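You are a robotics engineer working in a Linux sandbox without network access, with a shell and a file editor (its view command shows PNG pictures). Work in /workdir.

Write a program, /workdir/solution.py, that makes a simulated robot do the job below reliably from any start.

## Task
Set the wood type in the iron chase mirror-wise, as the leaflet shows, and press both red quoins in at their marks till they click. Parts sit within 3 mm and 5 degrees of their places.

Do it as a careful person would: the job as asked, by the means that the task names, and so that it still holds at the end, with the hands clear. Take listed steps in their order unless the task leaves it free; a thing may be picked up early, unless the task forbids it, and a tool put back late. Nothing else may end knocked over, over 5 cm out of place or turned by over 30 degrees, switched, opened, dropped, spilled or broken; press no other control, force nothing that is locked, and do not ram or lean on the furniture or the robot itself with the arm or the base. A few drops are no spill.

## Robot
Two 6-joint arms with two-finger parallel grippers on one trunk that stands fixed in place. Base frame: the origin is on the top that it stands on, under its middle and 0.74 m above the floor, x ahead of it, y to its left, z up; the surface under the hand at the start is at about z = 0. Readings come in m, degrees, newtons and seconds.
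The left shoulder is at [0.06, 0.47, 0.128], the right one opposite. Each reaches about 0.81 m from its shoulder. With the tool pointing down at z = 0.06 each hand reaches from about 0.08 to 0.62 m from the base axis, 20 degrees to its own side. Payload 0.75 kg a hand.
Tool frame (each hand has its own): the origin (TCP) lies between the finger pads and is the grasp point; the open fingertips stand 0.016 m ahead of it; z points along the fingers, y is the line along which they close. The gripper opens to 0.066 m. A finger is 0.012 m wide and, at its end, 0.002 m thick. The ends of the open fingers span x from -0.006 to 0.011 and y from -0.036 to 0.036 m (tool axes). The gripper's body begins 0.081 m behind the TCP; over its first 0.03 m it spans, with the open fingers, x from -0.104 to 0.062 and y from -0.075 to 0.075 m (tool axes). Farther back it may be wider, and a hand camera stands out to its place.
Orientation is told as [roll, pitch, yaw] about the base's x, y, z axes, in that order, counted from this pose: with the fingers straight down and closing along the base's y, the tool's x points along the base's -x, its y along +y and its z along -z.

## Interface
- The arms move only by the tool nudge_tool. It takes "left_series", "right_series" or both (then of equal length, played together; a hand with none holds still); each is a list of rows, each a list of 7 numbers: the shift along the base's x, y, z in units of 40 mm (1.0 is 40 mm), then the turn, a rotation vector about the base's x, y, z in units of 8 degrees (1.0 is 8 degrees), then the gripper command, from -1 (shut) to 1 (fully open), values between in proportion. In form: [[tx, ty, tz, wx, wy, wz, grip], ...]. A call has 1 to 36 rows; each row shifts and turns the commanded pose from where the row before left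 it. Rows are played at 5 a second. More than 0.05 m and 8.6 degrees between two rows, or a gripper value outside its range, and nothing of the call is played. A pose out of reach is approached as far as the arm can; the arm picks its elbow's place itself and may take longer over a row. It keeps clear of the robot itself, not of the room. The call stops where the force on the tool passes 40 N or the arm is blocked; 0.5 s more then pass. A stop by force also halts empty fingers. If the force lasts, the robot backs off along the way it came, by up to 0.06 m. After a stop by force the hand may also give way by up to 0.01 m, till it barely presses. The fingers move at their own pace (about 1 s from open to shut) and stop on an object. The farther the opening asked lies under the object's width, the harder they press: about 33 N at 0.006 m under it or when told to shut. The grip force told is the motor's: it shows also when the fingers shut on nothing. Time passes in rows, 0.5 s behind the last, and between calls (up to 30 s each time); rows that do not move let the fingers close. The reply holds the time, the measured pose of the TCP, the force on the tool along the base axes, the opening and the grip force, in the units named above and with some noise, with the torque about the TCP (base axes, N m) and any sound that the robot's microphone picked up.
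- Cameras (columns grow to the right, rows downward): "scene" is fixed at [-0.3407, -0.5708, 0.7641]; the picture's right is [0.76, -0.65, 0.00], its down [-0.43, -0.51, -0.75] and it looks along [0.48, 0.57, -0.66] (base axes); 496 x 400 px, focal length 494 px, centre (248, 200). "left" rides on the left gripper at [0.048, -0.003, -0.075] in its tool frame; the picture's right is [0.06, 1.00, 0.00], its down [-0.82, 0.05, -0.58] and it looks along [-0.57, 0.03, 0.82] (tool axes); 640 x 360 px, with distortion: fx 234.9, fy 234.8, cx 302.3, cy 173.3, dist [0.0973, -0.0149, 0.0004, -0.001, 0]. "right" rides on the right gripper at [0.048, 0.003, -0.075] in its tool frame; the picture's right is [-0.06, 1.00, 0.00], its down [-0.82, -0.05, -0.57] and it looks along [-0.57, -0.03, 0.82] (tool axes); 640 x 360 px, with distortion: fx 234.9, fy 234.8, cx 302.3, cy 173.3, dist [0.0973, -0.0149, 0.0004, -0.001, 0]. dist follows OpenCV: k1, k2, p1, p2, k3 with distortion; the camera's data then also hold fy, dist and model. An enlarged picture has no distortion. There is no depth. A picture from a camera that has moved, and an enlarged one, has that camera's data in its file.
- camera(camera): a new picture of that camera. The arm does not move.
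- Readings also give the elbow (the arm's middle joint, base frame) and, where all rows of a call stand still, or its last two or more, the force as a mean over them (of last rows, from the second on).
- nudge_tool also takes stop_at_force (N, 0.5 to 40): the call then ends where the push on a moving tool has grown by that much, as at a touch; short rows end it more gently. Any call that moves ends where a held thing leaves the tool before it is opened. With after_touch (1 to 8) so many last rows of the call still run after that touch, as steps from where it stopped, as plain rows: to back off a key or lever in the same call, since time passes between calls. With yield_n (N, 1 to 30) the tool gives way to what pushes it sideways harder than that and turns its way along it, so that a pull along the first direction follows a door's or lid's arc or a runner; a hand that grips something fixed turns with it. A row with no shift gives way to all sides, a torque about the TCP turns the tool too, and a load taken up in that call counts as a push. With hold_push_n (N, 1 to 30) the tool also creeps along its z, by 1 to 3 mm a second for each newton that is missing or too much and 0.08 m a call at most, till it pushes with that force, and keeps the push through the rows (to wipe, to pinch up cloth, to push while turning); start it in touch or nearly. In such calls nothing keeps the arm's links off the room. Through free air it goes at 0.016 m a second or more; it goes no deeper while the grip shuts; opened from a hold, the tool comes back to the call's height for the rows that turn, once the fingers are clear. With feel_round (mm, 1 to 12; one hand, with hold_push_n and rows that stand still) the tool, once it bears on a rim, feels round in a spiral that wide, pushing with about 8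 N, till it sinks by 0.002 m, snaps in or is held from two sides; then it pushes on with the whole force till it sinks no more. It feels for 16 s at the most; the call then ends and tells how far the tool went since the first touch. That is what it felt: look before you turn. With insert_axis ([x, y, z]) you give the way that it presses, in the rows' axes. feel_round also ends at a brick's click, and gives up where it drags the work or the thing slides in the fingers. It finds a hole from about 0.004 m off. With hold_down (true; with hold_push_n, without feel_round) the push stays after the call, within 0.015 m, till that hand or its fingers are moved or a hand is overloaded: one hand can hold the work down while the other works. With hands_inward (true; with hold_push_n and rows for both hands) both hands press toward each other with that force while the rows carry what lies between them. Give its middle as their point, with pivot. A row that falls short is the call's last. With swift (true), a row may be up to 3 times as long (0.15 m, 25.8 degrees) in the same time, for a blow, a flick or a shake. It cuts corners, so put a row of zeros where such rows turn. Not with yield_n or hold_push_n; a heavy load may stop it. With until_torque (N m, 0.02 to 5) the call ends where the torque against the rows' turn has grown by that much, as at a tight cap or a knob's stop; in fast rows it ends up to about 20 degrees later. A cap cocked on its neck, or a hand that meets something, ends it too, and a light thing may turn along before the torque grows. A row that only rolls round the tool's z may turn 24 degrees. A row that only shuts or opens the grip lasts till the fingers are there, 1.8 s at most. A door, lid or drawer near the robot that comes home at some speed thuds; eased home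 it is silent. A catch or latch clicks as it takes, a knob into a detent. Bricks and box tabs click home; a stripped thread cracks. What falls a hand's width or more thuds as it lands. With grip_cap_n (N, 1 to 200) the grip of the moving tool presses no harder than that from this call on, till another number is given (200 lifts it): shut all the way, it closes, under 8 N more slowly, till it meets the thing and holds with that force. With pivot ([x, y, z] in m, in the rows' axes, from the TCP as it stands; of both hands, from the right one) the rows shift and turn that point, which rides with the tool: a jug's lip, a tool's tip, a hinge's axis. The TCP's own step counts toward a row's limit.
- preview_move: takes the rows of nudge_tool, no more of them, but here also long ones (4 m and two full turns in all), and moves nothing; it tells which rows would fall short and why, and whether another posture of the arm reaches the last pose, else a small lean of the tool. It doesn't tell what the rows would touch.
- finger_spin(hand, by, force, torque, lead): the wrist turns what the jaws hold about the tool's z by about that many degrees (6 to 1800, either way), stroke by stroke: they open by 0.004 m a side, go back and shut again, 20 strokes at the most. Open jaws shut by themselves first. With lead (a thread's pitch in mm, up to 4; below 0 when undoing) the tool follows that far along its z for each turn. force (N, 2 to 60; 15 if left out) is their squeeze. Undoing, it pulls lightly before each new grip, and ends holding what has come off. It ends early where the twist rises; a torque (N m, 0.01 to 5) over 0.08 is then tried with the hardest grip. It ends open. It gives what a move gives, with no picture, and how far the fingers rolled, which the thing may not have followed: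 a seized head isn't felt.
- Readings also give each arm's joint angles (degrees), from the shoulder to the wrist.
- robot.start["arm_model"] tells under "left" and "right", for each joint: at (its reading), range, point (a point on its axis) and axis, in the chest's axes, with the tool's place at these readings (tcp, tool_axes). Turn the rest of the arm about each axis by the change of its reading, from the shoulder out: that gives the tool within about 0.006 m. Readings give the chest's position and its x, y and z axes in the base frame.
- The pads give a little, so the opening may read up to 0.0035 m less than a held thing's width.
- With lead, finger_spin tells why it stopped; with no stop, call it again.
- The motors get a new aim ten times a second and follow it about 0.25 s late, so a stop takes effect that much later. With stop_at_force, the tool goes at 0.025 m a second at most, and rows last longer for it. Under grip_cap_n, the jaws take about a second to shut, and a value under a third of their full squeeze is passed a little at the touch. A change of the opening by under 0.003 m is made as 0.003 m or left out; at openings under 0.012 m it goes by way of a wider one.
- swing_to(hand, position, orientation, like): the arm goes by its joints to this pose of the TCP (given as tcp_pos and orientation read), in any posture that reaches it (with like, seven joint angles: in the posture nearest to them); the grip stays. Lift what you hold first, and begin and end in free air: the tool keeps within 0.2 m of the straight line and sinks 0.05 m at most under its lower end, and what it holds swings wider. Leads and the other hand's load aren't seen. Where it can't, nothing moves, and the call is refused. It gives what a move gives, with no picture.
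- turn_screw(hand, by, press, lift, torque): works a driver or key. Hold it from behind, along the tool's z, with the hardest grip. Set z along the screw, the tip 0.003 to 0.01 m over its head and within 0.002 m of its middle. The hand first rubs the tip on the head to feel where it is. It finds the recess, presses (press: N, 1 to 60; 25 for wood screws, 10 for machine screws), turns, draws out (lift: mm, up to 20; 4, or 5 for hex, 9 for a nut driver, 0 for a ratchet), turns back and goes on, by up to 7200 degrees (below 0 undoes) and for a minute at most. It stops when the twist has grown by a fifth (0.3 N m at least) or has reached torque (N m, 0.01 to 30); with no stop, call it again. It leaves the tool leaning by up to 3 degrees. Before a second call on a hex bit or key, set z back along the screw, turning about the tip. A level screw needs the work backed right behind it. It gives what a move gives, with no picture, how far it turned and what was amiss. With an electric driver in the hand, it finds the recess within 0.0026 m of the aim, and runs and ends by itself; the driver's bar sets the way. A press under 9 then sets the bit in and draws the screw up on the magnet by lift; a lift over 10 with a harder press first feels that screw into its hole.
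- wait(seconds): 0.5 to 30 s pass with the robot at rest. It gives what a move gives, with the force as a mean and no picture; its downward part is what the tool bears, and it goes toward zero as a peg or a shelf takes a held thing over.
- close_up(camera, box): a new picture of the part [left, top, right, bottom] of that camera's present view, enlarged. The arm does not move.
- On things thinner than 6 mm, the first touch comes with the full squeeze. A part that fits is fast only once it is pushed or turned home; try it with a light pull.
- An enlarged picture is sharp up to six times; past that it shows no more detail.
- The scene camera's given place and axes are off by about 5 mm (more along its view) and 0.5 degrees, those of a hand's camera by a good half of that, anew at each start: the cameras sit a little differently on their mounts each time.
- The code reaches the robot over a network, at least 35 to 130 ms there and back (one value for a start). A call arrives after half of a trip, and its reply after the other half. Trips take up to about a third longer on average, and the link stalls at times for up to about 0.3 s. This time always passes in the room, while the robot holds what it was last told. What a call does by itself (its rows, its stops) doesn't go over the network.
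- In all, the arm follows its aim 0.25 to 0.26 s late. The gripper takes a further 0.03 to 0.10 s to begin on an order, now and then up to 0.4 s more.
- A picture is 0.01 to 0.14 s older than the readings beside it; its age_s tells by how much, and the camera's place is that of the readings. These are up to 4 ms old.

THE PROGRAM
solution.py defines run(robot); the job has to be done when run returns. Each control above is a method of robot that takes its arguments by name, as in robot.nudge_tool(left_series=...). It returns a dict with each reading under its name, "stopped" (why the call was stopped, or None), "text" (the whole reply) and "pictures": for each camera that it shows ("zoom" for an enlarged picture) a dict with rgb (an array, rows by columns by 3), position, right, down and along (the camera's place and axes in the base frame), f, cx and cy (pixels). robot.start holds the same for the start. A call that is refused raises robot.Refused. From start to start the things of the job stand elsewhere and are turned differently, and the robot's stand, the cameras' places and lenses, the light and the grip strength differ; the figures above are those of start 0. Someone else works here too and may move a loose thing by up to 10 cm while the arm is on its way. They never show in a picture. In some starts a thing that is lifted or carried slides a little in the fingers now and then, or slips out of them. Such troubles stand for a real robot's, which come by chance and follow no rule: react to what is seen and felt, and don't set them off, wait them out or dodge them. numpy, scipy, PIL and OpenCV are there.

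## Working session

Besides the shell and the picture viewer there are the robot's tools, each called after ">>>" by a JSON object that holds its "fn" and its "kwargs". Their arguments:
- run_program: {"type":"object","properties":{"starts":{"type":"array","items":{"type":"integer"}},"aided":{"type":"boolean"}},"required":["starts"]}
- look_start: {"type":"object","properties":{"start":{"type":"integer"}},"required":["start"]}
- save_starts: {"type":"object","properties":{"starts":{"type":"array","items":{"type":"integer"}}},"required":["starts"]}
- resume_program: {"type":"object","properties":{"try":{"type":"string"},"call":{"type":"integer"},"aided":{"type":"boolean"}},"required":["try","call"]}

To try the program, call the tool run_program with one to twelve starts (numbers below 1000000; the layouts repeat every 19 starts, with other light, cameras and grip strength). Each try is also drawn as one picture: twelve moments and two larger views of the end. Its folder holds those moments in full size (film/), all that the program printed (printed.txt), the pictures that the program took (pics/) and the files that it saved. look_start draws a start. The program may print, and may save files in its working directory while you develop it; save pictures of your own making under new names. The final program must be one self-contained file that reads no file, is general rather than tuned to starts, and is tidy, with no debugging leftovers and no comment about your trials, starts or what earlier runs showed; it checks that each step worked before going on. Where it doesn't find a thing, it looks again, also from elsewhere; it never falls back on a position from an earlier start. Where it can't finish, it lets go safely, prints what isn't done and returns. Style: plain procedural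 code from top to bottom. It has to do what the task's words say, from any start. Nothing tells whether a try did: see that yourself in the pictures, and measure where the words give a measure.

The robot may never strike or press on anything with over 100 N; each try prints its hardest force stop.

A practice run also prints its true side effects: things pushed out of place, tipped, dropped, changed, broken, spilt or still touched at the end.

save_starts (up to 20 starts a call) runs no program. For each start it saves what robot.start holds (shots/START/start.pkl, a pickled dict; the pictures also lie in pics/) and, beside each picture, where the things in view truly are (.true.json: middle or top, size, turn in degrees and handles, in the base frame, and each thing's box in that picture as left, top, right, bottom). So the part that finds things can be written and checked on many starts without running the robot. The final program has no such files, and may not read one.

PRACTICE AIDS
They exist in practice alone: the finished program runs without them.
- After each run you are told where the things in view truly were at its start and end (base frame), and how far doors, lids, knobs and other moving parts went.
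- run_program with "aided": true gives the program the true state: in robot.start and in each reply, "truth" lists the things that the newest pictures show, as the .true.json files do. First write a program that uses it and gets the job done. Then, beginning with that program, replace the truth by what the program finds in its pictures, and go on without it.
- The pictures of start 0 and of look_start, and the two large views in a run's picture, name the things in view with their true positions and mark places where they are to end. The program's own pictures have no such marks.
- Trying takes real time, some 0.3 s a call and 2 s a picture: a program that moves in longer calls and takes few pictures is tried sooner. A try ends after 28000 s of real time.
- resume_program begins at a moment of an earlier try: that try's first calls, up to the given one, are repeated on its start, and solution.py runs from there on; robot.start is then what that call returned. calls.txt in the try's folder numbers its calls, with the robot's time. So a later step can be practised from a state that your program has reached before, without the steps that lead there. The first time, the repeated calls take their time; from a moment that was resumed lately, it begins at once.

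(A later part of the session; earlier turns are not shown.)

>>> {"fn": "run_program", "kwargs": {"starts": [0,3]}}

```text
start 0: the program ran to its end; ended at 314 s after 214 calls; force stops 0; side effects: none; picture: runs/022_start0/film.png
truly, at the start (base frame, m): letter p block middle [0.109, -0.023, 0.012], turned 157.0 degrees; letter o block middle [0.318, 0.181, 0.012], turned 28.0 degrees; letter t block middle [0.366, -0.162, 0.012], turned 69.0 degrees; letter s block middle [0.446, 0.377, 0.012], turned -167.0 degrees; wide spacer middle [0.424, 0.047, 0.008], turned -162.0 degrees; ampersand block middle [0.289, -0.214, 0.012], turned 163.0 degrees; thin reglet middle [0.266, 0.317, 0.008], turned 141.0 degrees; letter p block middle [0.014, 0.31, 0.012], turned 65.0 degrees; letter r block middle [0.504, -0.312, 0.012], turned 177.0 degrees; letter i block middle [0.159, 0.295, 0.012], turned -111.0 degrees; letter n block middle [0.158, -0.152, 0.012], turned -13.0 degrees; letter t block middle [0.097, 0.174, 0.012], turned 144.0 degrees; letter s block middle [0.326, -0.283, 0.012], turned 133.0 degrees; narrow spacer middle [0.147, 0.074, 0.008], turned 179.0 degrees; thick reglet middle [0.056, -0.241, 0.008], turned -98.0 degrees; wedge quoin middle [0.386, 0.152, 0.008], turned -175.0 degrees
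truly, at the end (base frame, m): letter p block middle [0.109, -0.023, 0.012], turned 157.0 degrees; letter o block middle [0.318, 0.181, 0.012], turned 28.0 degrees; letter t block middle [0.366, -0.162, 0.012], turned 69.0 degrees; letter s block middle [0.446, 0.377, 0.012], turned -167.0 degrees; wide spacer middle [0.424, 0.047, 0.008], turned -162.0 degrees; ampersand block middle [0.289, -0.214, 0.012], turned 163.0 degrees; thin reglet middle [0.266, 0.317, 0.008], turned 141.0 degrees; letter p block middle [0.014, 0.31, 0.012], turned 65.0 degrees; letter i block middle [0.159, 0.295, 0.012], turned -111.0 degrees; letter n block middle [0.158, -0.152, 0.012], turned -13.0 degrees; letter t block middle [0.097, 0.174, 0.012], turned 144.0 degrees; letter s block middle [0.326, -0.283, 0.012], turned 133.0 degrees; narrow spacer middle [0.147, 0.074, 0.008], turned 179.0 degrees; thick reglet middle [0.056, -0.241, 0.008], turned -98.0 degrees; wedge quoin middle [0.386, 0.152, 0.008], turned -175.0 degrees; wedge quoin middle [0.454, -0.104, 0.008], turned 59.0 degrees

start 3: the program crashed; ended at 3 s after 1 calls; force stops 0; side effects: none; picture: runs/022_start3/film.png
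truly, at the start (base frame, m): letter p block middle [0.402, 0.0, 0.012], turned -166.0 degrees; letter o block middle [0.256, -0.187, 0.012], turned 82.0 degrees; letter t block middle [0.029, -0.251, 0.012], turned 1.0 degrees; letter s block middle [0.258, 0.451, 0.012], turned -44.0 degrees; wide spacer middle [0.34, 0.256, 0.008], turned 25.0 degrees; ampersand block middle [0.467, -0.056, 0.012], turned 140.0 degrees; thin reglet middle [0.169, 0.196, 0.008], turned -144.0 degrees; letter p block middle [0.043, 0.31, 0.012], turned -30.0 degrees; letter i block middle [0.132, -0.018, 0.012], turned 99.0 degrees; letter n block middle [0.046, -0.161, 0.012], turned -177.0 degrees; letter t block middle [0.345, 0.19, 0.012], turned 0.0 degrees; letter s block middle [0.299, -0.292, 0.012], turned 43.0 degrees; narrow spacer middle [0.397, 0.294, 0.008], turned -141.0 degrees; thick reglet middle [0.383, -0.261, 0.008], turned 84.0 degrees; wedge quoin middle [0.438, 0.173, 0.008], turned 149.0 degrees; wedge quoin middle [0.395, -0.132, 0.008], turned 105.0 degrees
truly, at the end (base frame, m): letter p block middle [0.402, 0.0, 0.012], turned -166.0 degrees; letter o block middle [0.256, -0.187, 0.012], turned 82.0 degrees; letter t block middle [0.029, -0.251, 0.012], turned 1.0 degrees; letter s block middle [0.258, 0.451, 0.012], turned -44.0 degrees; wide spacer middle [0.34, 0.256, 0.008], turned 25.0 degrees; ampersand block middle [0.467, -0.056, 0.012], turned 140.0 degrees; thin reglet middle [0.169, 0.196, 0.008], turned -144.0 degrees; letter p block middle [0.043, 0.31, 0.012], turned -30.0 degrees; letter r block middle [0.526, -0.254, 0.012], turned -118.0 degrees; letter i block middle [0.132, -0.018, 0.012], turned 99.0 degrees; letter n block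 middle [0.046, -0.161, 0.012], turned -177.0 degrees; letter t block middle [0.345, 0.19, 0.012], turned 0.0 degrees; letter s block middle [0.299, -0.292, 0.012], turned 43.0 degrees; narrow spacer middle [0.397, 0.294, 0.008], turned -141.0 degrees; thick reglet middle [0.383, -0.261, 0.008], turned 84.0 degrees; wedge quoin middle [0.438, 0.173, 0.008], turned 149.0 degrees
Traceback (most recent call last):
  File "solution.py", line 1786, in run
    move(arm,top);move(arm,shift(z=-45)@top,60)
    ~~~~^^^^^^^^^
  File "solution.py", line 260, in move
    play(arm, aims + [aims[-1] if touching else eased])
    ~~~~^^^^^^^^^^^^^^^^^^^^^^^^^^^^^^^^^^^^^^^^^^^^^^^
  File "solution.py", line 219, in play
    raise Trouble('the %s arm was stopped: %s' % (arm.name, reply['stopped'] or 'out of reach'))
<run_path>.Trouble: the left arm was stopped: stopped in row 12 (left hand): the arm was blocked (hand on the other arm); the commanded pose is now the measured one
```

```bash
cd /workdir; ls; wc -l src/*.py; ls runs | tail -30; cat dev/build.sh
```

```text
__pycache__
dev
pics
runs
shots
solution.py
src
src_v1
src_v2
start0
view
   78 src/a_head.py
  212 src/b_arm.py
  259 src/c_see.py
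  160 src/d_chase.py
  302 src/e_parts.py
  246 src/f_plan.py
  125 src/g_hand.py
  179 src/h_set.py
  214 src/i_run.py
 1775 total
017_start1
017_start2
017_start3
018_start10
018_start11
018_start12
018_start13
018_start2
018_start3
018_start4
018_start5
018_start6
018_start7
018_start8
018_start9
019_start0
019_start1
019_start2
019_start3
020_start2
021_start0
021_start1
021_start3
021_start4
021_start5
021_start6
021_start7
021_start8
022_start0
022_start3
#!/bin/bash
# build.sh [tail file]: joins the sources; with a tail file the result is a development build
cd /workdir; cat src/[a-y]_*.py > dev/sol.py
if [ -n "$1" ]; then cat dev/sol.py $1 > solution.py; else grep -vE '^\s+(note|trace|tell)\(' dev/sol.py > solution.py; fi
python3 -m py_compile solution.py
```

```bash
cd /workdir; cat src/a_head.py src/b_arm.py
```

```text
"""Sets the wood type in the chase and locks it with the two quoins.

Lengths are in mm, angles in radians, poses are 4 x 4 matrices in the base frame.
The hand's frame lies between the fingertips: x toward its camera, y along the jaws, z up the fingers.
A part's frame lies in the middle of its foot: y along the side that is gripped, z up.
The chase's frame lies in the middle of its floor: x toward the far wall, y to the left.
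"""
import re
from types import SimpleNamespace as Record

import cv2
import numpy as np
from scipy.spatial.transform import Rotation

DEG = np.pi / 180
X, Y, Z = np.eye(3)


class Trouble(Exception):
    """A step did not work."""


# ---------------------------------------------------------------- poses

def shift(x=0.0, y=0.0, z=0.0):
    T = np.eye(4)
    T[:3, 3] = x, y, z
    return T


def turn(vector):
    T = np.eye(4)
    T[:3, :3] = cv2.Rodrigues(np.asarray(vector, float))[0]
    return T


def twist(step):
    return shift(*step[:3]) @ turn(step[3:])


def untwist(T):
    return np.r_[T[:3, 3], Rotation.from_matrix(T[:3, :3]).as_rotvec()]


def inv(T):
    return np.linalg.inv(T)


def apply(T, points):
    return np.asarray(points) @ T[:3, :3].T + T[:3, 3]


def heading(T):
    """The turn of a pose about the vertical."""
    return np.arctan2(-T[0, 1], T[1, 1])


def tilt_of(T):
    return np.arccos(np.clip(T[2, 2], -1, 1))


def apart(A, B):
    """The distance and the angle between two poses."""
    step = untwist(inv(A) @ B)
    return np.linalg.norm(step[:3]), np.linalg.norm(step[3:])


def sigmas(x, y, z, roll, pitch, yaw):
    """How far a pose may be off, given in mm and degrees, as columns of twists."""
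    return np.diag([x, y, z, roll * DEG, pitch * DEG, yaw * DEG])


def carried(T, spread):
    """The twists of one frame as those of another, in which it has the pose T."""
    spin = T[:3, :3] @ spread[3:]
    return np.r_[T[:3, :3] @ spread[:3] + np.cross(T[:3, 3], spin.T).T, spin]


# ---------------------------------------------------------------- the arms

LINKS = ((0, 0, 0), (0, 0, 0), (59.55, 0, 300), (0, 0, 300), (0, 0, 0), (0, 0, 0))
AXES = (Z, Y, Y, Z, Y, Z)
PALM = 199.8                                            # from the wrist to the TCP
TIPS = shift(3.67, 0, 16.35) @ turn(np.pi * X)          # the hand's frame in the tool's
LOWEST = np.array([-172, -100, 28, -172, 8, -172]) * DEG
HIGHEST = np.array([172, 67, 174, 172, 123, 172]) * DEG
STIFFNESS = np.array([125, 265, 227, 78, 37, 10.4]) * 1000       # N mm a radian
OPEN = 66.0

# What keeps a joint off its aim, as first guesses that every move improves: an error in the
# tracked aim (6), friction (6), sag of shoulder and elbow, shoulder friction that grows with load.
LAG = np.r_[np.zeros(6), 0.16, 0.5, 0.38, 0.12, 0.18, 0.17, 0.183, 0.115, 0.088]
LAG_DOUBT = np.r_[8, 8, 8, 1.5, 1.5, 1.5, 0.05, 0.2, 0.1, 0.04, 0.05, 0.05, 0.02, 0.03, 0.02] ** 2
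AIM_LOST = np.r_[LAG_DOUBT[:6], np.zeros(9)]
LAG_DRIFT = np.r_[0.15, 0.15, 0.2, 0.02, 0.02, 0.02, np.zeros(9)] ** 2
AIM_NOISE = np.r_[0.55, 0.55, 0.55, 0.14, 0.14, 0.14] ** 2


def joint_frames(arm, q):
    frames = [shift(*arm.shoulder)]
    for link, axis, angle in zip(LINKS, AXES, q):
        frames.append(frames[-1] @ shift(*link) @ turn(axis * angle))
    return frames[1:]


def tool_at(arm, q):
    return joint_frames(arm, q)[-1] @ shift(z=PALM)


def jacobian(arm, q):
    frames = joint_frames(arm, q)
    axes = np.array([T[:3, :3] @ axis for T, axis in zip(frames, AXES)])
    levers = apply(frames[-1], PALM * Z) - np.array([T[:3, 3] for T in frames])
    return np.r_[np.cross(axes, levers).T, axes.T]


def joints_for(arm, tool):
    """The joint angles that put the tool there, or as near as the arm reaches."""
    wrist = apply(tool, -PALM * Z) - arm.shoulder
    upper, fore = np.linalg.norm(LINKS[2]), np.linalg.norm(LINKS[3])
    kink = np.arctan2(LINKS[2][0], LINKS[2][2])
    bend = np.arccos(np.clip((wrist @ wrist - upper ** 2 - fore ** 2) / (2 * upper * fore), -1, 1))
    waist = np.arctan2(wrist[1], wrist[0])
    lean = (np.arctan2(np.hypot(*wrist[:2]), wrist[2]) - kink
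            - np.arctan2(fore * np.sin(bend), upper + fore * np.cos(bend)))
    R = (turn(Z * waist) @ turn(Y * (lean + bend + kink))).T @ tool
    return np.array([waist, lean, bend + kink, np.arctan2(R[1, 2], R[0, 2]),
                     np.arccos(np.clip(R[2, 2], -1, 1)), np.arctan2(R[2, 1], -R[2, 0])])


def hand_at(arm, q):
    """Where the hand truly is when the joints read q."""
    return tool_at(arm, q + arm.offset) @ TIPS


def joints_to(arm, hand):
    """What the joints read when the hand truly is there."""
    return joints_for(arm, hand @ inv(TIPS)) - arm.offset


def within_reach(arm, hand):
    q = joints_to(arm, hand)
    return bool(np.all((q > LOWEST) & (q < HIGHEST)))


def read_tool(arm, reply):
    T = shift(*np.array(reply[arm.name + '_tcp_pos']) * 1000)
    T[:3, :3] = Rotation.from_euler('xyz', reply[arm.name + '_orientation'], degrees=True).as_matrix()
    return T @ turn(np.pi * Y)


def take_readings(arm, reply):
    arm.q = joints_for(arm, read_tool(arm, reply))
    arm.hand = hand_at(arm, arm.q)
    arm.width = reply[arm.name + '_width'] * 1000


def new_arm(robot, name, side, sounds):
    arm = Record(robot=robot, name=name, side=side, shoulder=np.array([60, 470 * side, 128.0]),
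                 offset=np.zeros(6), lag=LAG.copy(), doubt=np.diag(LAG_DOUBT),
                 opening=OPEN, force=np.zeros(3), sounds=sounds, load=None)
    take_readings(arm, robot.start)
    arm.aim = read_tool(arm, robot.start)
    arm.told_mount = inv(arm.aim @ TIPS) @ told_camera(robot.start['pictures'][name])
    arm.mount = arm.told_mount
    return arm


def lag_terms(arm, q, way):
    """Degrees by which each joint rests off its aim, for each unit of the entries of LAG."""
    frames = joint_frames(arm, q)
    outward = frames[0][:3, 0]
    elbow, wrist = ((frames[k][:3, 3] - arm.shoulder) @ outward / 1000 for k in (2, 3))
    tilt = 0.67 * frames[5][:3, 2] @ outward
    load = 7.36 * elbow + 11.8 * wrist + tilt
    terms = np.zeros((6, len(LAG)))
    terms[:, :6] = np.linalg.inv(jacobian(arm, q)) @ sigmas(1, 1, 1, 1, 1, 1) / DEG
    terms[:, 6:12] = -np.diag(way)
    terms[1, 12], terms[2, 13], terms[1, 14] = load, 11.8 * (wrist - elbow) + tilt, -way[1] * abs(load)
    return terms


def learn_lag(arm, way):
    """After a move through free air: a Kalman step on the joints that were sliding."""
    sliding = np.abs(way) > 0.9
    terms = lag_terms(arm, arm.q, way)[sliding]
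    miss = (arm.q - joints_for(arm, arm.aim))[sliding] / DEG - terms @ arm.lag
    arm.doubt += np.diag(LAG_DRIFT)
    scatter = (terms @ arm.doubt @ terms.T + terms[:, :6] * AIM_NOISE @ terms[:, :6].T
               + 0.05 ** 2 * np.eye(len(miss)))
    if miss @ np.linalg.solve(scatter, miss) > 45:
        arm.doubt += np.diag(AIM_LOST) / 4
        return
    gain = arm.doubt @ terms.T @ np.linalg.inv(scatter)
    arm.lag += gain @ miss
    arm.doubt -= gain @ terms @ arm.doubt


def rows_for(arm, aims, longest=1):
    rows = []
    for before, aim in zip([arm.aim] + aims, aims):
        step = np.r_[(aim[:3, 3] - before[:3, 3]) / 40, untwist(aim @ inv(before))[3:] / (8 * DEG)]
        count = max(1, int(np.ceil(max(np.linalg.norm(step[:3]), np.linalg.norm(step[3:])) / longest)))
        rows += [[float(v) for v in (*step / count, 2 * arm.opening / OPEN - 1)]] * count
    return rows


def play(arm, aims):
    """Sends the tool's aim through these poses."""
    rows = rows_for(arm, aims)
    arm.aim = aims[-1]
    for first in range(0, len(rows), 36):
        reply = arm.robot.nudge_tool(**{arm.name + '_series': rows[first:first + 36]})
        take_readings(arm, reply)
        arm.sounds += re.findall('snap|pop|thud', str(reply.get('heard')))
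        if reply['stopped'] or 'out of reach' in reply['text']:
            arm.aim, arm.force = read_tool(arm, reply), np.zeros(3)
            arm.doubt += np.diag(AIM_LOST)
            raise Trouble('the %s arm was stopped: %s' % (arm.name, reply['stopped'] or 'out of reach'))


def path(arm, start, goal, speed, effort=0):
    """Joint readings, one a row, on a way that runs evenly in radius, bearing and height."""
    first, last = joints_to(arm, start), joints_to(arm, goal)
    ends = np.array([T[:3, 3] - arm.shoulder for T in (start, goal)])
    polar = np.c_[np.hypot(ends[:, 0], ends[:, 1]), np.arctan2(ends[:, 1], ends[:, 0]), ends[:, 2]]
    length = max(np.linalg.norm(ends[1] - ends[0]), 220 * apart(start, goal)[1], 220 * abs(last[5] - first[5]))
    steps = []
    for t in np.linspace(0, 1, int(max(length / (0.2 * speed), min(effort, 5))) + 2)[1:]:
        radius, bearing, height = polar[0] + t * (polar[1] - polar[0])
        hand = hand_at(arm, first + t * (last - first))
        hand[:3, 3] = arm.shoulder + (radius * np.cos(bearing), radius * np.sin(bearing), height)
        steps.append(joints_to(arm, hand))
    return steps


def give(arm, q, force):
    """How far the joints' aims must lie beyond q for the fingertips to press with this force."""
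    lever = (tool_at(arm, q) @ TIPS - tool_at(arm, q))[:3, 3]
    return jacobian(arm, q).T @ np.r_[force, np.cross(lever, force)] / STIFFNESS


def move(arm, goal, speed=150, force=None):
    """Moves the hand there, leading each joint by its friction and sag.

    With a force (N, base axes), the hand is expected to touch something and presses on it so hard.
    """
    if not within_reach(arm, goal):
        raise Trouble('a place is out of the reach of the %s arm' % arm.name)
    touching = force is not None
    force = np.array(force if touching else (0, 0, 0), float)
    steps = [arm.q] + path(arm, arm.hand, goal, speed, np.linalg.norm(force - arm.force))
    steps = np.array([q + give(arm, q, f) for q, f in zip(steps, np.linspace(arm.force, force, len(steps)))])
    ways = np.tanh(np.diff(steps, axis=0) * min(len(steps) - 1, 4) / (0.08 * DEG))
    way = ways[-1]
    rows = [(steps[0], ways[0])] + list(zip(steps[1:], ways)) + [(steps[-1], way)] * 2
    aims = [tool_at(arm, q - lag_terms(arm, q, w) @ arm.lag * DEG) for q, w in rows]
    eased = tool_at(arm, steps[-1] - lag_terms(arm, steps[-1], way * (1, 0, 0, 1, 1, 1)) @ arm.lag * DEG)
    arm.force = force
    play(arm, aims + [aims[-1] if touching else eased])
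    if not touching:
        arm.aim = aims[-1]
        learn_lag(arm, way)
        arm.aim = shift(*eased[:3, 3] + arm.lag[:3]) @ turn(arm.lag[3:6] * DEG) @ shift(*-eased[:3, 3]) @ eased
        arm.lag[:6] = 0


def settle(arm, goal, within=1.2, speed=60):
    """Moves there through free air, and again while the readings lie too far off."""
    for _ in range(4):
        move(arm, goal, speed)
        distance, angle = apart(arm.hand, goal)
        if distance < within and angle < 0.45 * within * DEG:
            return
    if distance > 4:
        raise Trouble('something is in the way of the %s hand' % arm.name)


def ease_off(arm, weight):
    """Takes the aim back to the hand, which friction holds where it is, and leaves it this weight (N)."""
    arm.force = -weight * Z
    q = arm.q + give(arm, arm.q, arm.force)
    play(arm, [tool_at(arm, q - lag_terms(arm, q, np.zeros(6)) @ arm.lag * DEG)] * 3)


def set_jaws(arm, opening):
    arm.opening = min(opening, OPEN)
    play(arm, [arm.aim])
```

```bash
cd /workdir; cat src/c_see.py src/d_chase.py
```

```text
# ---------------------------------------------------------------- pictures

# One finger of the shut hand: a pointed prism, and the bow behind it.
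FINGER = ([(4.97, 0, 0), (4.97, 1.94, 0), (-4.97, 0, 0), (-4.97, 1.94, 0),
           (16.8, 6, 60), (16.8, 28.9, 60), (-31.9, 7.6, 75), (-31.9, 35.7, 75)],
          [(16, 5.5, 54), (16, 24, 54), (26, 7, 61), (26, 24, 61), (27, 8, 74), (27, 24, 74),
           (18, 8, 84), (18, 30, 84), (-30, 8, 80), (-30, 30, 80)])
FINGER_EDGES = np.array([[(4.97, 1.84, 0), (13.1, 20.46, 41.35)], [(-4.97, -0.1, 0), (-28.77, 6.6, 66.35)],
                         [(4.97, -0.1, 0), (-4.97, -0.1, 0)]])


def tones(rgb):
    """Lightness, warmth and greenness, on a scale that depends little on the light."""
    return np.log(rgb + np.float32(50)) @ np.float32([(16.7, 35, -17.5), (16.7, 0, 35), (16.7, -35, -17.5)])


def told_camera(picture):
    T = shift(*np.array(picture['position']) * 1000)
    T[:3, :3] = Rotation.from_matrix(np.array([picture[k] for k in ('right', 'down', 'along')]).T).as_matrix()
    return T


def project(view, points):
    """Pixels of points that are given in the camera's frame."""
    depth = np.maximum(points[..., 2], 1.0)
    x, y = points[..., 0] / depth, points[..., 1] / depth
    k1, k2, p1, p2 = view.dist[:4]
    r = np.minimum(x * x + y * y, 4.0)
    swell = 1 + k1 * r + k2 * r * r
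    x, y = x * swell + 2 * p1 * x * y + p2 * (r + 2 * x * x), y * swell + p1 * (r + 2 * y * y) + 2 * p2 * x * y
    return np.stack([x, y], -1) * view.focal + view.centre


def finger_mask(view, arm):
    mask = np.zeros(view.rgb.shape[:2], np.uint8)
    margin = int(1.6 * view.focal[0] / 100) + 1
    for side in (1, -1):
        for hull in FINGER:
            corners = (np.array(hull) + Y * arm.width / 2) * (1, side, 1)
            lines = corners[:, None] + np.linspace(0, 1, 12)[:, None, None, None] * (corners - corners[:, None])
            pixels = project(view, apply(inv(arm.mount), lines.reshape(-1, 3)))
            cv2.fillConvexPoly(mask, cv2.convexHull(pixels.clip(-5000, 5000).astype(np.int32)), 1)
    return cv2.dilate(mask, cv2.getStructuringElement(cv2.MORPH_ELLIPSE, (2 * margin + 1,) * 2)) > 0


def new_view(arm, picture):
    """A picture with its camera; one that is enlarged more than twice is shrunk to that."""
    shrink = min(1.0, 480 / picture['f'])
    rgb = cv2.resize(picture['rgb'], None, fx=shrink, fy=shrink, interpolation=cv2.INTER_AREA)
    view = Record(rgb=rgb, dist=picture.get('dist', (0, 0, 0, 0)), arm=arm,
                  focal=np.array([picture['f'], picture.get('fy', picture['f'])]) * shrink,
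                  centre=np.array([picture['cx'], picture['cy']]) * shrink - 0.5)
    view.q = joints_for(arm, told_camera(picture) @ inv(arm.told_mount) @ inv(TIPS))
    view.hand = hand_at(arm, view.q)
    view.camera = view.hand @ arm.mount
    view.tones = tones(rgb)
    view.covered = finger_mask(view, arm)
    return view


def look(arm, around=None):
    """A picture from the hand's camera, enlarged round these points if any are given."""
    if around is None:
        view = arm.lens = new_view(arm, arm.robot.camera(camera=arm.name)['pictures'][arm.name])
    else:
        pixels = project(arm.lens, apply(inv(arm.hand @ arm.mount), around))
        size = np.array(arm.lens.rgb.shape[1::-1])
        half = size / 2 * np.clip((np.ptp(pixels, axis=0) / size).max(), 1 / 4, 1)
        middle = np.clip((pixels.min(0) + pixels.max(0)) / 2, half, size - half)
        box = [float(v) for v in (*middle - half, *middle + half)]
        view = new_view(arm, arm.robot.close_up(camera=arm.name, box=box)['pictures']['zoom'])
    arm.q, arm.hand = view.q, view.hand
    return view


# ---------------------------------------------------------------- edge models
# A model has a bevel, solids (convex, as planes) that hide things, and marks: points on its edges,
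# each with the edge's direction and the normals of the two faces that meet there.
# Where it gleams, the rim of its upper face shows more clearly than its outline.

TRUENESS = 0.2          # how far a model's edges may be from the true ones


def rect(x0, x1, y0, y1):
    return [(x0, y0), (x1, y0), (x1, y1), (x0, y1)]


def new_model(solids, marks, bevel=0, gleams=False, **more):
    return Record(solids=solids, marks=marks, bevel=bevel, gleams=gleams, **more)


def moved(T, solid):
    normals = solid[:, :3] @ T[:3, :3].T
    return np.c_[normals, solid[:, 3] + normals @ T[:3, 3]]


def prism(outline, low, high, T=np.eye(4)):
    """A solid from an anticlockwise outline, with its upper, lower and upright edges."""
    outline = np.array(outline, float)
    side = np.roll(outline, -1, 0) - outline
    normals = np.c_[side[:, 1], -side[:, 0], 0 * side[:, 0]] / np.linalg.norm(side, axis=1)[:, None]
    foot, top = (np.c_[outline, np.full(len(outline), z)] for z in (low, high))
    up = np.tile(Z, (len(outline), 1))
    solid = np.r_[np.c_[normals, (normals * foot).sum(1)], [(0, 0, 1, high), (0, 0, -1, -low)]]
    edges = np.array([np.stack([top, np.roll(top, -1, 0), normals, up], 1),
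                      np.stack([foot, np.roll(foot, -1, 0), normals, -up], 1),
                      np.stack([foot, top, normals, np.roll(normals, 1, 0)], 1)]) @ T[:3, :3].T
    edges[:, :, :2] += T[:3, 3]
    return moved(T, solid), edges


def marks_on(edges, step):
    marks = []
    for start, end, one, other in edges:
        length = np.linalg.norm(end - start)
        count = max(1, round(length / step))
        marks += [(start + (k + 0.5) / count * (end - start), (end - start) / length, one, other)
                  for k in range(count)]
    return np.array(marks)


def hidden(points, eye, solids):
    result = np.zeros(len(points), bool)
    for solid in solids:
        here = points @ solid[:, :3].T - solid[:, 3] + 0.1
        there = solid[:, :3] @ eye - solid[:, 3] + 0.1
        crossing = here / np.where(here == there, 1, here - there)
        enters = np.where((here > 0) & (there <= 0), crossing, 0).max(1)
        leaves = np.where((here <= 0) & (there > 0), crossing, 1).min(1)
        result |= (enters < leaves) & ~((here > 0) & (there > 0)).any(1)
    return result


def in_sight(view, points):
    """Which points (base frame) fall into the picture, clear of the fingers."""
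    local = apply(inv(view.camera), points)
    pixels = project(view, local)
    inside = ((local[..., 2] > 20) & (np.hypot(local[..., 0], local[..., 1]) < 1.6 * local[..., 2])
              & (pixels > 3).all(-1) & (pixels < np.array(view.rgb.shape[1::-1]) - 4).all(-1))
    u, v = pixels[inside].astype(int).T
    inside[inside] = ~view.covered[v, u]
    return inside


def visible_marks(view, model, T, others=()):
    """The marks that the view shows, each moved to where the eye sees its bevelled edge."""
    eye = apply(inv(T), view.camera[:3, 3])
    marks = model.marks[in_sight(view, apply(T, model.marks[:, 0]))]
    toward = (eye - marks[:, 0]) / np.linalg.norm(eye - marks[:, 0], axis=1)[:, None]
    facing = (toward[:, None] * marks[:, 2:]).sum(2)
    shown = ((facing.max(1) > 0.05) & ~hidden(marks[:, 0], eye, model.solids)
             & ~hidden(apply(T, marks[:, 0]), view.camera[:3, 3], others))
    share = np.where(facing.min(1) > 0, 0.5, abs(facing[:, 0]) > abs(facing[:, 1]))
    upward = marks[:, 2:] @ T[2, :3] * model.gleams
    share = np.where(upward.max(1) > 0.7, upward.argmax(1), share)[:, None]
    marks[:, 0] -= model.bevel * (share * marks[:, 2] + (1 - share) * marks[:, 3])
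    return marks[shown]


def across(view, T, marks):
    """The marks' pixels and the directions across their edges in the picture."""
    local = inv(view.camera) @ T
    pixels = project(view, apply(local, marks[:, 0]))
    along = project(view, apply(local, marks[:, 0] + 0.1 * marks[:, 1])) - pixels
    return pixels, along[:, ::-1] * (1, -1) / (np.linalg.norm(along, axis=1)[:, None] + 1e-9)


def nearby_edges(view, pixels, normals, reach):
    """The four strongest edges across each pixel: how far off they lie, and how sure they are."""
    steps = np.arange(-reach - 1.5, reach + 1.6, 0.5)
    profile = 0
    for aside in (-2, -1, 0, 1, 2):
        at = ((pixels + aside * normals[:, ::-1] * (-1, 1))[:, None] + steps[:, None] * normals[:, None])
        profile += cv2.remap(view.tones, at.astype(np.float32), None, cv2.INTER_LINEAR,
                             borderMode=cv2.BORDER_REPLICATE) / 5
    slope = np.linalg.norm(profile[:, 2:] - profile[:, :-2], axis=2)
    before, here, after = slope[:, :-2], slope[:, 1:-1], slope[:, 2:]
    place = steps[2:-2] + 0.25 * (after - before) / np.maximum(2 * here - after - before, 1e-6)
    power = np.where((here > before) & (here >= after), here, 0)
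    best = np.argsort(-power, 1)[:, :4]
    return np.take_along_axis(place, best, 1), np.clip((np.take_along_axis(power, best, 1) - 0.9) / 2, 0, 1)


def fit(view, model, guess, spread, reaches=(8, 4, 2), others=(), start=None):
    """Lays the model's edges on the picture's, from a guess that may be off by the spread.

    Gives the pose, the share of the visible marks that found an edge, and the number of those.
    """
    z = np.zeros(spread.shape[1]) if start is None else start
    for reach in reaches:
        T = guess @ twist(spread @ z)
        marks = visible_marks(view, model, T, others)
        if len(marks) < 6:
            return Record(pose=T, share=0.0, hits=0.0, count=0.0, strain=0.0, marks=marks)
        pixels, normals = across(view, T, marks)
        places, power = nearby_edges(view, pixels, normals, reach)

        def drift(pose):
            return ((project(view, apply(inv(view.camera) @ pose, marks[:, 0])) - pixels) * normals).sum(1)

        J = np.stack([drift(T @ twist(0.01 * column)) * 100 for column in spread.T], 1)
        scale = view.focal[0] / np.linalg.norm(apply(T, marks[:, 0]) - view.camera[:3, 3], axis=1).mean()
        for sigma in np.geomspace(0.6 * reach, max(1.1 if model.gleams else 0.5, 0.15 * reach, TRUENESS * scale), 6):
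            gaps = places - drift(guess @ twist(spread @ z))[:, None]
            likely = power * np.exp(-0.5 * (gaps / sigma) ** 2)
            weights = likely / (likely.sum(1, keepdims=True) + 0.2) / (4 * sigma ** 2)
            z = z + np.linalg.solve(J.T @ (J * weights.sum(1)[:, None]) + np.eye(len(z)),
                                    J.T @ (weights * gaps).sum(1) - z)
    hit = likely.max(1)
    clear = np.where(model.gleams & ((marks[:, 2:] @ T[2, :3]).max(1) < 0.7), 0.2, 1)
    return Record(pose=guess @ twist(spread @ z), share=hit @ clear / clear.sum(), hits=hit @ clear,
                  count=clear.sum(), strain=z @ z, marks=marks, hit=hit)


def merit(found):
    return found.hits - 0.4 * found.count - found.strain


def edge_maps(image, blur):
    """For eight directions: how near each pixel is to an edge that runs across that direction."""
    image = cv2.GaussianBlur(tones(image), (0, 0), 0.8)
    slopes = np.array([cv2.Sobel(image, -1, 1, 0), cv2.Sobel(image, -1, 0, 1)]) / 8
    gx, gy = np.take_along_axis(slopes, (slopes ** 2).sum(0).argmax(2)[None, ..., None], 3)[..., 0]
    power, angle = np.clip((np.hypot(gx, gy) - 0.6) / 1.8, 0, 1), np.arctan2(gy, gx)
    disc = cv2.getStructuringElement(cv2.MORPH_ELLIPSE, (2 * int(blur / 2) + 1,) * 2)
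    return np.array([cv2.GaussianBlur(cv2.dilate(power * np.cos(angle - k * np.pi / 8) ** 16, disc), (0, 0), 0.6 * blur)
                     for k in range(8)])


def direction_index(normals):
    return np.round(np.arctan2(normals[..., 1], normals[..., 0]) / np.pi * 8).astype(int) % 8


def search(view, model, guess, spread, blur=6, others=()):
    """Like fit, for a rough guess: tries thousands of poses and fits the most promising ones."""
    marks = visible_marks(view, model, guess, others)
    marks = marks[::max(1, len(marks) // 150)]
    if len(marks) < 6:
        return fit(view, model, guess, spread, others=others)
    maps = np.where(view.covered, 0.15, edge_maps(view.rgb, blur))
    maps = np.pad(maps, ((0, 0), (1, 1), (1, 1)), constant_values=0.15)
    draws = np.random.default_rng(0).normal(size=(4000, spread.shape[1])) * 1.1
    steps = draws @ spread.T
    points = np.einsum('kij,nj->kni', Rotation.from_rotvec(steps[:, 3:]).as_matrix(), marks[:, 0]) + steps[:, None, :3]
    pixels = project(view, apply(inv(view.camera) @ guess, points)) + 1.5
    u, v = pixels.clip(0, np.array(maps.shape[:0:-1]) - 1).astype(int).transpose(2, 0, 1)
    scores = maps[direction_index(across(view, guess, marks)[1]), v, u].mean(1)
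    fits = [fit(view, model, guess, spread, (2 * blur, 8, 4, 2), others, draws[k]) for k in np.argsort(-scores)[:6]]
    return max(fits, key=merit)


def from_above(view, box, height, step):
    """The picture laid flat on the level plane at this height, and where it shows that plane."""
    x, y = np.meshgrid(np.arange(box[0], box[1], step), np.arange(box[2], box[3], step))
    points = np.stack([x, y, np.full(x.shape, height)], -1)
    pixels = project(view, apply(inv(view.camera), points)).astype(np.float32)
    return cv2.remap(view.rgb, pixels, None, cv2.INTER_LINEAR).astype(np.float32), in_sight(view, points)


# ---------------------------------------------------------------- the chase

FLOOR = 12.0                    # its floor above the table
DEPTH, BREADTH, WALL = 61.2, 86.45, 10.0        # half its inside, and the height of its walls
LUG_END, LUG_HEIGHT, MARK = -52.5, 6.7, 45.1


def chase_model():
    solids = [prism(outline, -1, WALL)[0] for outline in (
        rect(DEPTH, 77.5, -102.65, 102.65), rect(-77.5, -DEPTH - 1.6, -102.65, 102.65),
        rect(-77.5, 77.5, BREADTH, 102.65), rect(-77.5, 77.5, -102.65, -BREADTH))]
    inner = prism(rect(-DEPTH, DEPTH, -BREADTH, BREADTH), 0, WALL)[1]
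    inner[:, :, 2] *= -1
    inner[0, 3, :2, 0] -= 1.6
    outer = prism(rect(-77.5, 77.5, -102.65, 102.65), 0, WALL)[1]
    for edges in (inner, outer):
        edges[1, :, 3] = edges[1, :, 2]
    plate, rim = prism(rect(-82.5, 82.5, -120, 120), -FLOOR, 0)
    solids.append(plate)
    edges = [*inner[:2], *outer[:2], *rim[:2]]
    for y in (-71.3, -18.8, 18.8, 71.3):
        lug, corners = prism(rect(-DEPTH, LUG_END, y - 3.8, y + 3.8), 0, LUG_HEIGHT)
        solids.append(lug)
        edges.append(corners[1, :3])
    for y in (-45.35, 45.35):
        edges.append(prism([(-74.1, y + 5.33), (-74.1, y - 5.33), (-64.5, y)], WALL - 1, WALL + 0.1)[1][0])
    return new_model(solids, marks_on(np.concatenate(edges), 3))


CHASE = chase_model()
SURROUNDS = [prism(outline, 0, WALL)[0] for outline in (
    rect(DEPTH, 900, -900, 900), rect(-900, -DEPTH, -900, 900),
    rect(-900, 900, BREADTH, 900), rect(-900, 900, -900, -BREADTH))]
REST = (5, 280, 150)
STATIONS = ((-12, 170, 45), (6, 170, 45), (42, 170, 45), (24, 170, -45), (54, 170, -45), (90, 170, -45),
            (78, 290, -90), (84, 320, -90), (72, 350, 0), (54, 380, -90), (48, 470, -90), (42, 470, -90),
            (42, 470, 45), (42, 470, 90), (24, 380, 0), (6, 380, 45), (12, 320, 0), (-10, 380, -90))


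def upright(x, y, z, yaw):
    return shift(x, y, z) @ turn(Z * yaw)


def station(arm, bearing, radius, height, roll=0):
    """A hand pose in the arm's own terms: degrees toward the middle, distance, height, degrees of roll."""
    angle = -arm.side * bearing * DEG
    return upright(arm.shoulder[0] + radius * np.cos(angle), arm.shoulder[1] + radius * np.sin(angle),
                   height, angle + np.pi + arm.side * roll * DEG)


def calibrate_camera(arm):
    """Finds how the camera sits on the hand, from the outline of the fingers."""
    for bearing in (5, -15, 25):
        move(arm, station(arm, bearing, 280, 150))
        view = look(arm)
        view.covered[:] = False
        edges = [((start + Y * arm.width / 2) * (1, side, 1), (end + Y * arm.width / 2) * (1, side, 1), Z, X)
                 for side in (1, -1) for start, end in FINGER_EDGES]
        fingers = new_model([], marks_on(edges, 0.7))
        found = search(view, fingers, view.hand, carried(arm.mount, sigmas(2.5, 2.5, 3, 0.6, 0.6, 0.6)))
        if found.share > 0.8:
            arm.mount = inv(found.pose) @ view.camera
            return
    raise Trouble('the %s camera does not show its fingers' % arm.name)


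def spot_chase(view):
    """The likeliest pose of the chase in a wide view: a dark frame on a lighter table."""
    box, step = (120, 480, -330, 330), 4
    image, seen = from_above(view, box, FLOOR + WALL, step)
    if seen.sum() < 2000:
        return 0, None
    dark = np.clip(1.4 - 2 * image.mean(2) / np.percentile(image[seen], 65), -0.5, 0.7) * seen
    x, y = np.meshgrid(*[np.arange(-42, 43) * step] * 2)
    best = (0, None)
    for yaw in np.arange(-28, 29, 4) * DEG:
        along, aside = x * np.cos(yaw) + y * np.sin(yaw), y * np.cos(yaw) - x * np.sin(yaw)
        outside = np.maximum(abs(along) - DEPTH, abs(aside) - BREADTH)
        frame = (abs(outside - 8) < 8) * 1.0 - (abs(outside - 44) < 8) * 0.7
        scores = cv2.filter2D(dark, -1, frame, borderType=cv2.BORDER_CONSTANT)
        row, column = np.unravel_index(scores.argmax(), scores.shape)
        if scores.max() > best[0]:
            best = scores.max(), upright(box[0] + column * step, box[2] + row * step, FLOOR, yaw)
    return best


def sight_chase(job, view, guess, doubt):
    """Fits the chase in a view whose own pose may be off by doubt (mm), and learns from that."""
    spread = carried(inv(guess) @ view.hand, sigmas(1, 1, 1, 0.25, 0.25, 0.25) * doubt)
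    found = search(view, CHASE, guess, spread)
    if found.share < 0.6 or len(found.marks) < 250:
        return False
    if not job.sightings:
        job.chase = upright(*found.pose[:2, 3], FLOOR, heading(found.pose))
    job.sightings.append((view.arm, view.q, inv(view.hand) @ found.pose))
    solve_offsets(job)
    return True


def find_chase(job):
    spots = sorted(((*spot_chase(view), view) for view in job.views), key=lambda spot: -spot[0])
    return any(score > 0 and sight_chase(job, view, guess, 9) for score, guess, view in spots[:6])


def solve_offsets(job):
    """The errors of the joint readings and the chase's pose that best explain all sightings of it."""
    def misses(x):
        chase = upright(x[0], x[1], FLOOR, x[2] * DEG)
        result = []
        for arm, q, seen in job.sightings:
            offset = x[3:9] if arm.side > 0 else x[9:]
            hand = tool_at(arm, q + offset * DEG) @ TIPS
            result.append(untwist(inv(hand) @ chase @ inv(seen)) / np.diag(sigmas(0.6, 0.6, 0.6, 0.2, 0.2, 0.2)))
        return np.array(result)

    x = np.r_[job.chase[:2, 3], heading(job.chase) / DEG, job.arms[0].offset / DEG, job.arms[1].offset / DEG]
    prior = np.diag(np.r_[0, 0, 0, np.full(12, 1 / 1.5 ** 2)])
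    for trust in (1e4, 1e2, 12, 12):
        miss = misses(x)
        J = np.stack([(misses(x + 0.01 * unit) - miss).ravel() * 100 for unit in np.eye(len(x))], 1)
        weights = np.repeat(1 / (1 + (miss ** 2).sum(1) / trust), 6)
        x -= np.linalg.solve(J.T @ (J * weights[:, None]) + prior, J.T @ (weights * miss.ravel()) + prior @ x)
    job.chase = upright(x[0], x[1], FLOOR, x[2] * DEG)
    for arm, offset in zip(job.arms, (x[3:9], x[9:])):
        arm.offset = offset * DEG
        arm.hand = hand_at(arm, arm.q)
    for view in job.views:
        view.hand = hand_at(view.arm, view.q)
        view.camera = view.hand @ view.arm.mount


def calibrate_arm(job, arm):
    """Looks at the chase from several sides to learn how the joint readings err."""
    line = job.chase[:3, 3] - arm.shoulder
    distance, bearing = np.hypot(*line[:2]), -arm.side * np.arctan2(line[1], line[0]) / DEG
    count = 0
    for short, aside, height, roll in ((60, 0, 170, 0), (170, 8, 160, -25), (90, -8, 130, 45), (30, 3, 120, 110),
                                       (20, 0, 110, -100), (0, 0, 90, -25), (110, 0, 120, 10), (40, 5, 140, -50)):
        hand = station(arm, bearing + aside, min(distance - short, 530), height, roll)
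        line = hand[:3, 3] - job.chase[:3, 3]
        lean = np.cross(Z, line / np.linalg.norm(line)) * 0.6
        hand[:3, :3] = turn(lean)[:3, :3] @ hand[:3, :3]
        if within_reach(arm, hand):
            move(arm, hand)
            count += sight_chase(job, look(arm), job.chase, 3 if count else 11)
    move(arm, station(arm, *REST))
    if count < 3:
        raise Trouble('the %s camera does not make out the chase' % arm.name)


def survey(arm, aside=0):
    """Wide views that together show the arm's half of the table."""
    views = []
    for bearing, radius, roll in STATIONS:
        move(arm, station(arm, bearing + aside, radius, 180, roll), 200)
        views.append(look(arm))
    move(arm, station(arm, *REST))
    return views
```

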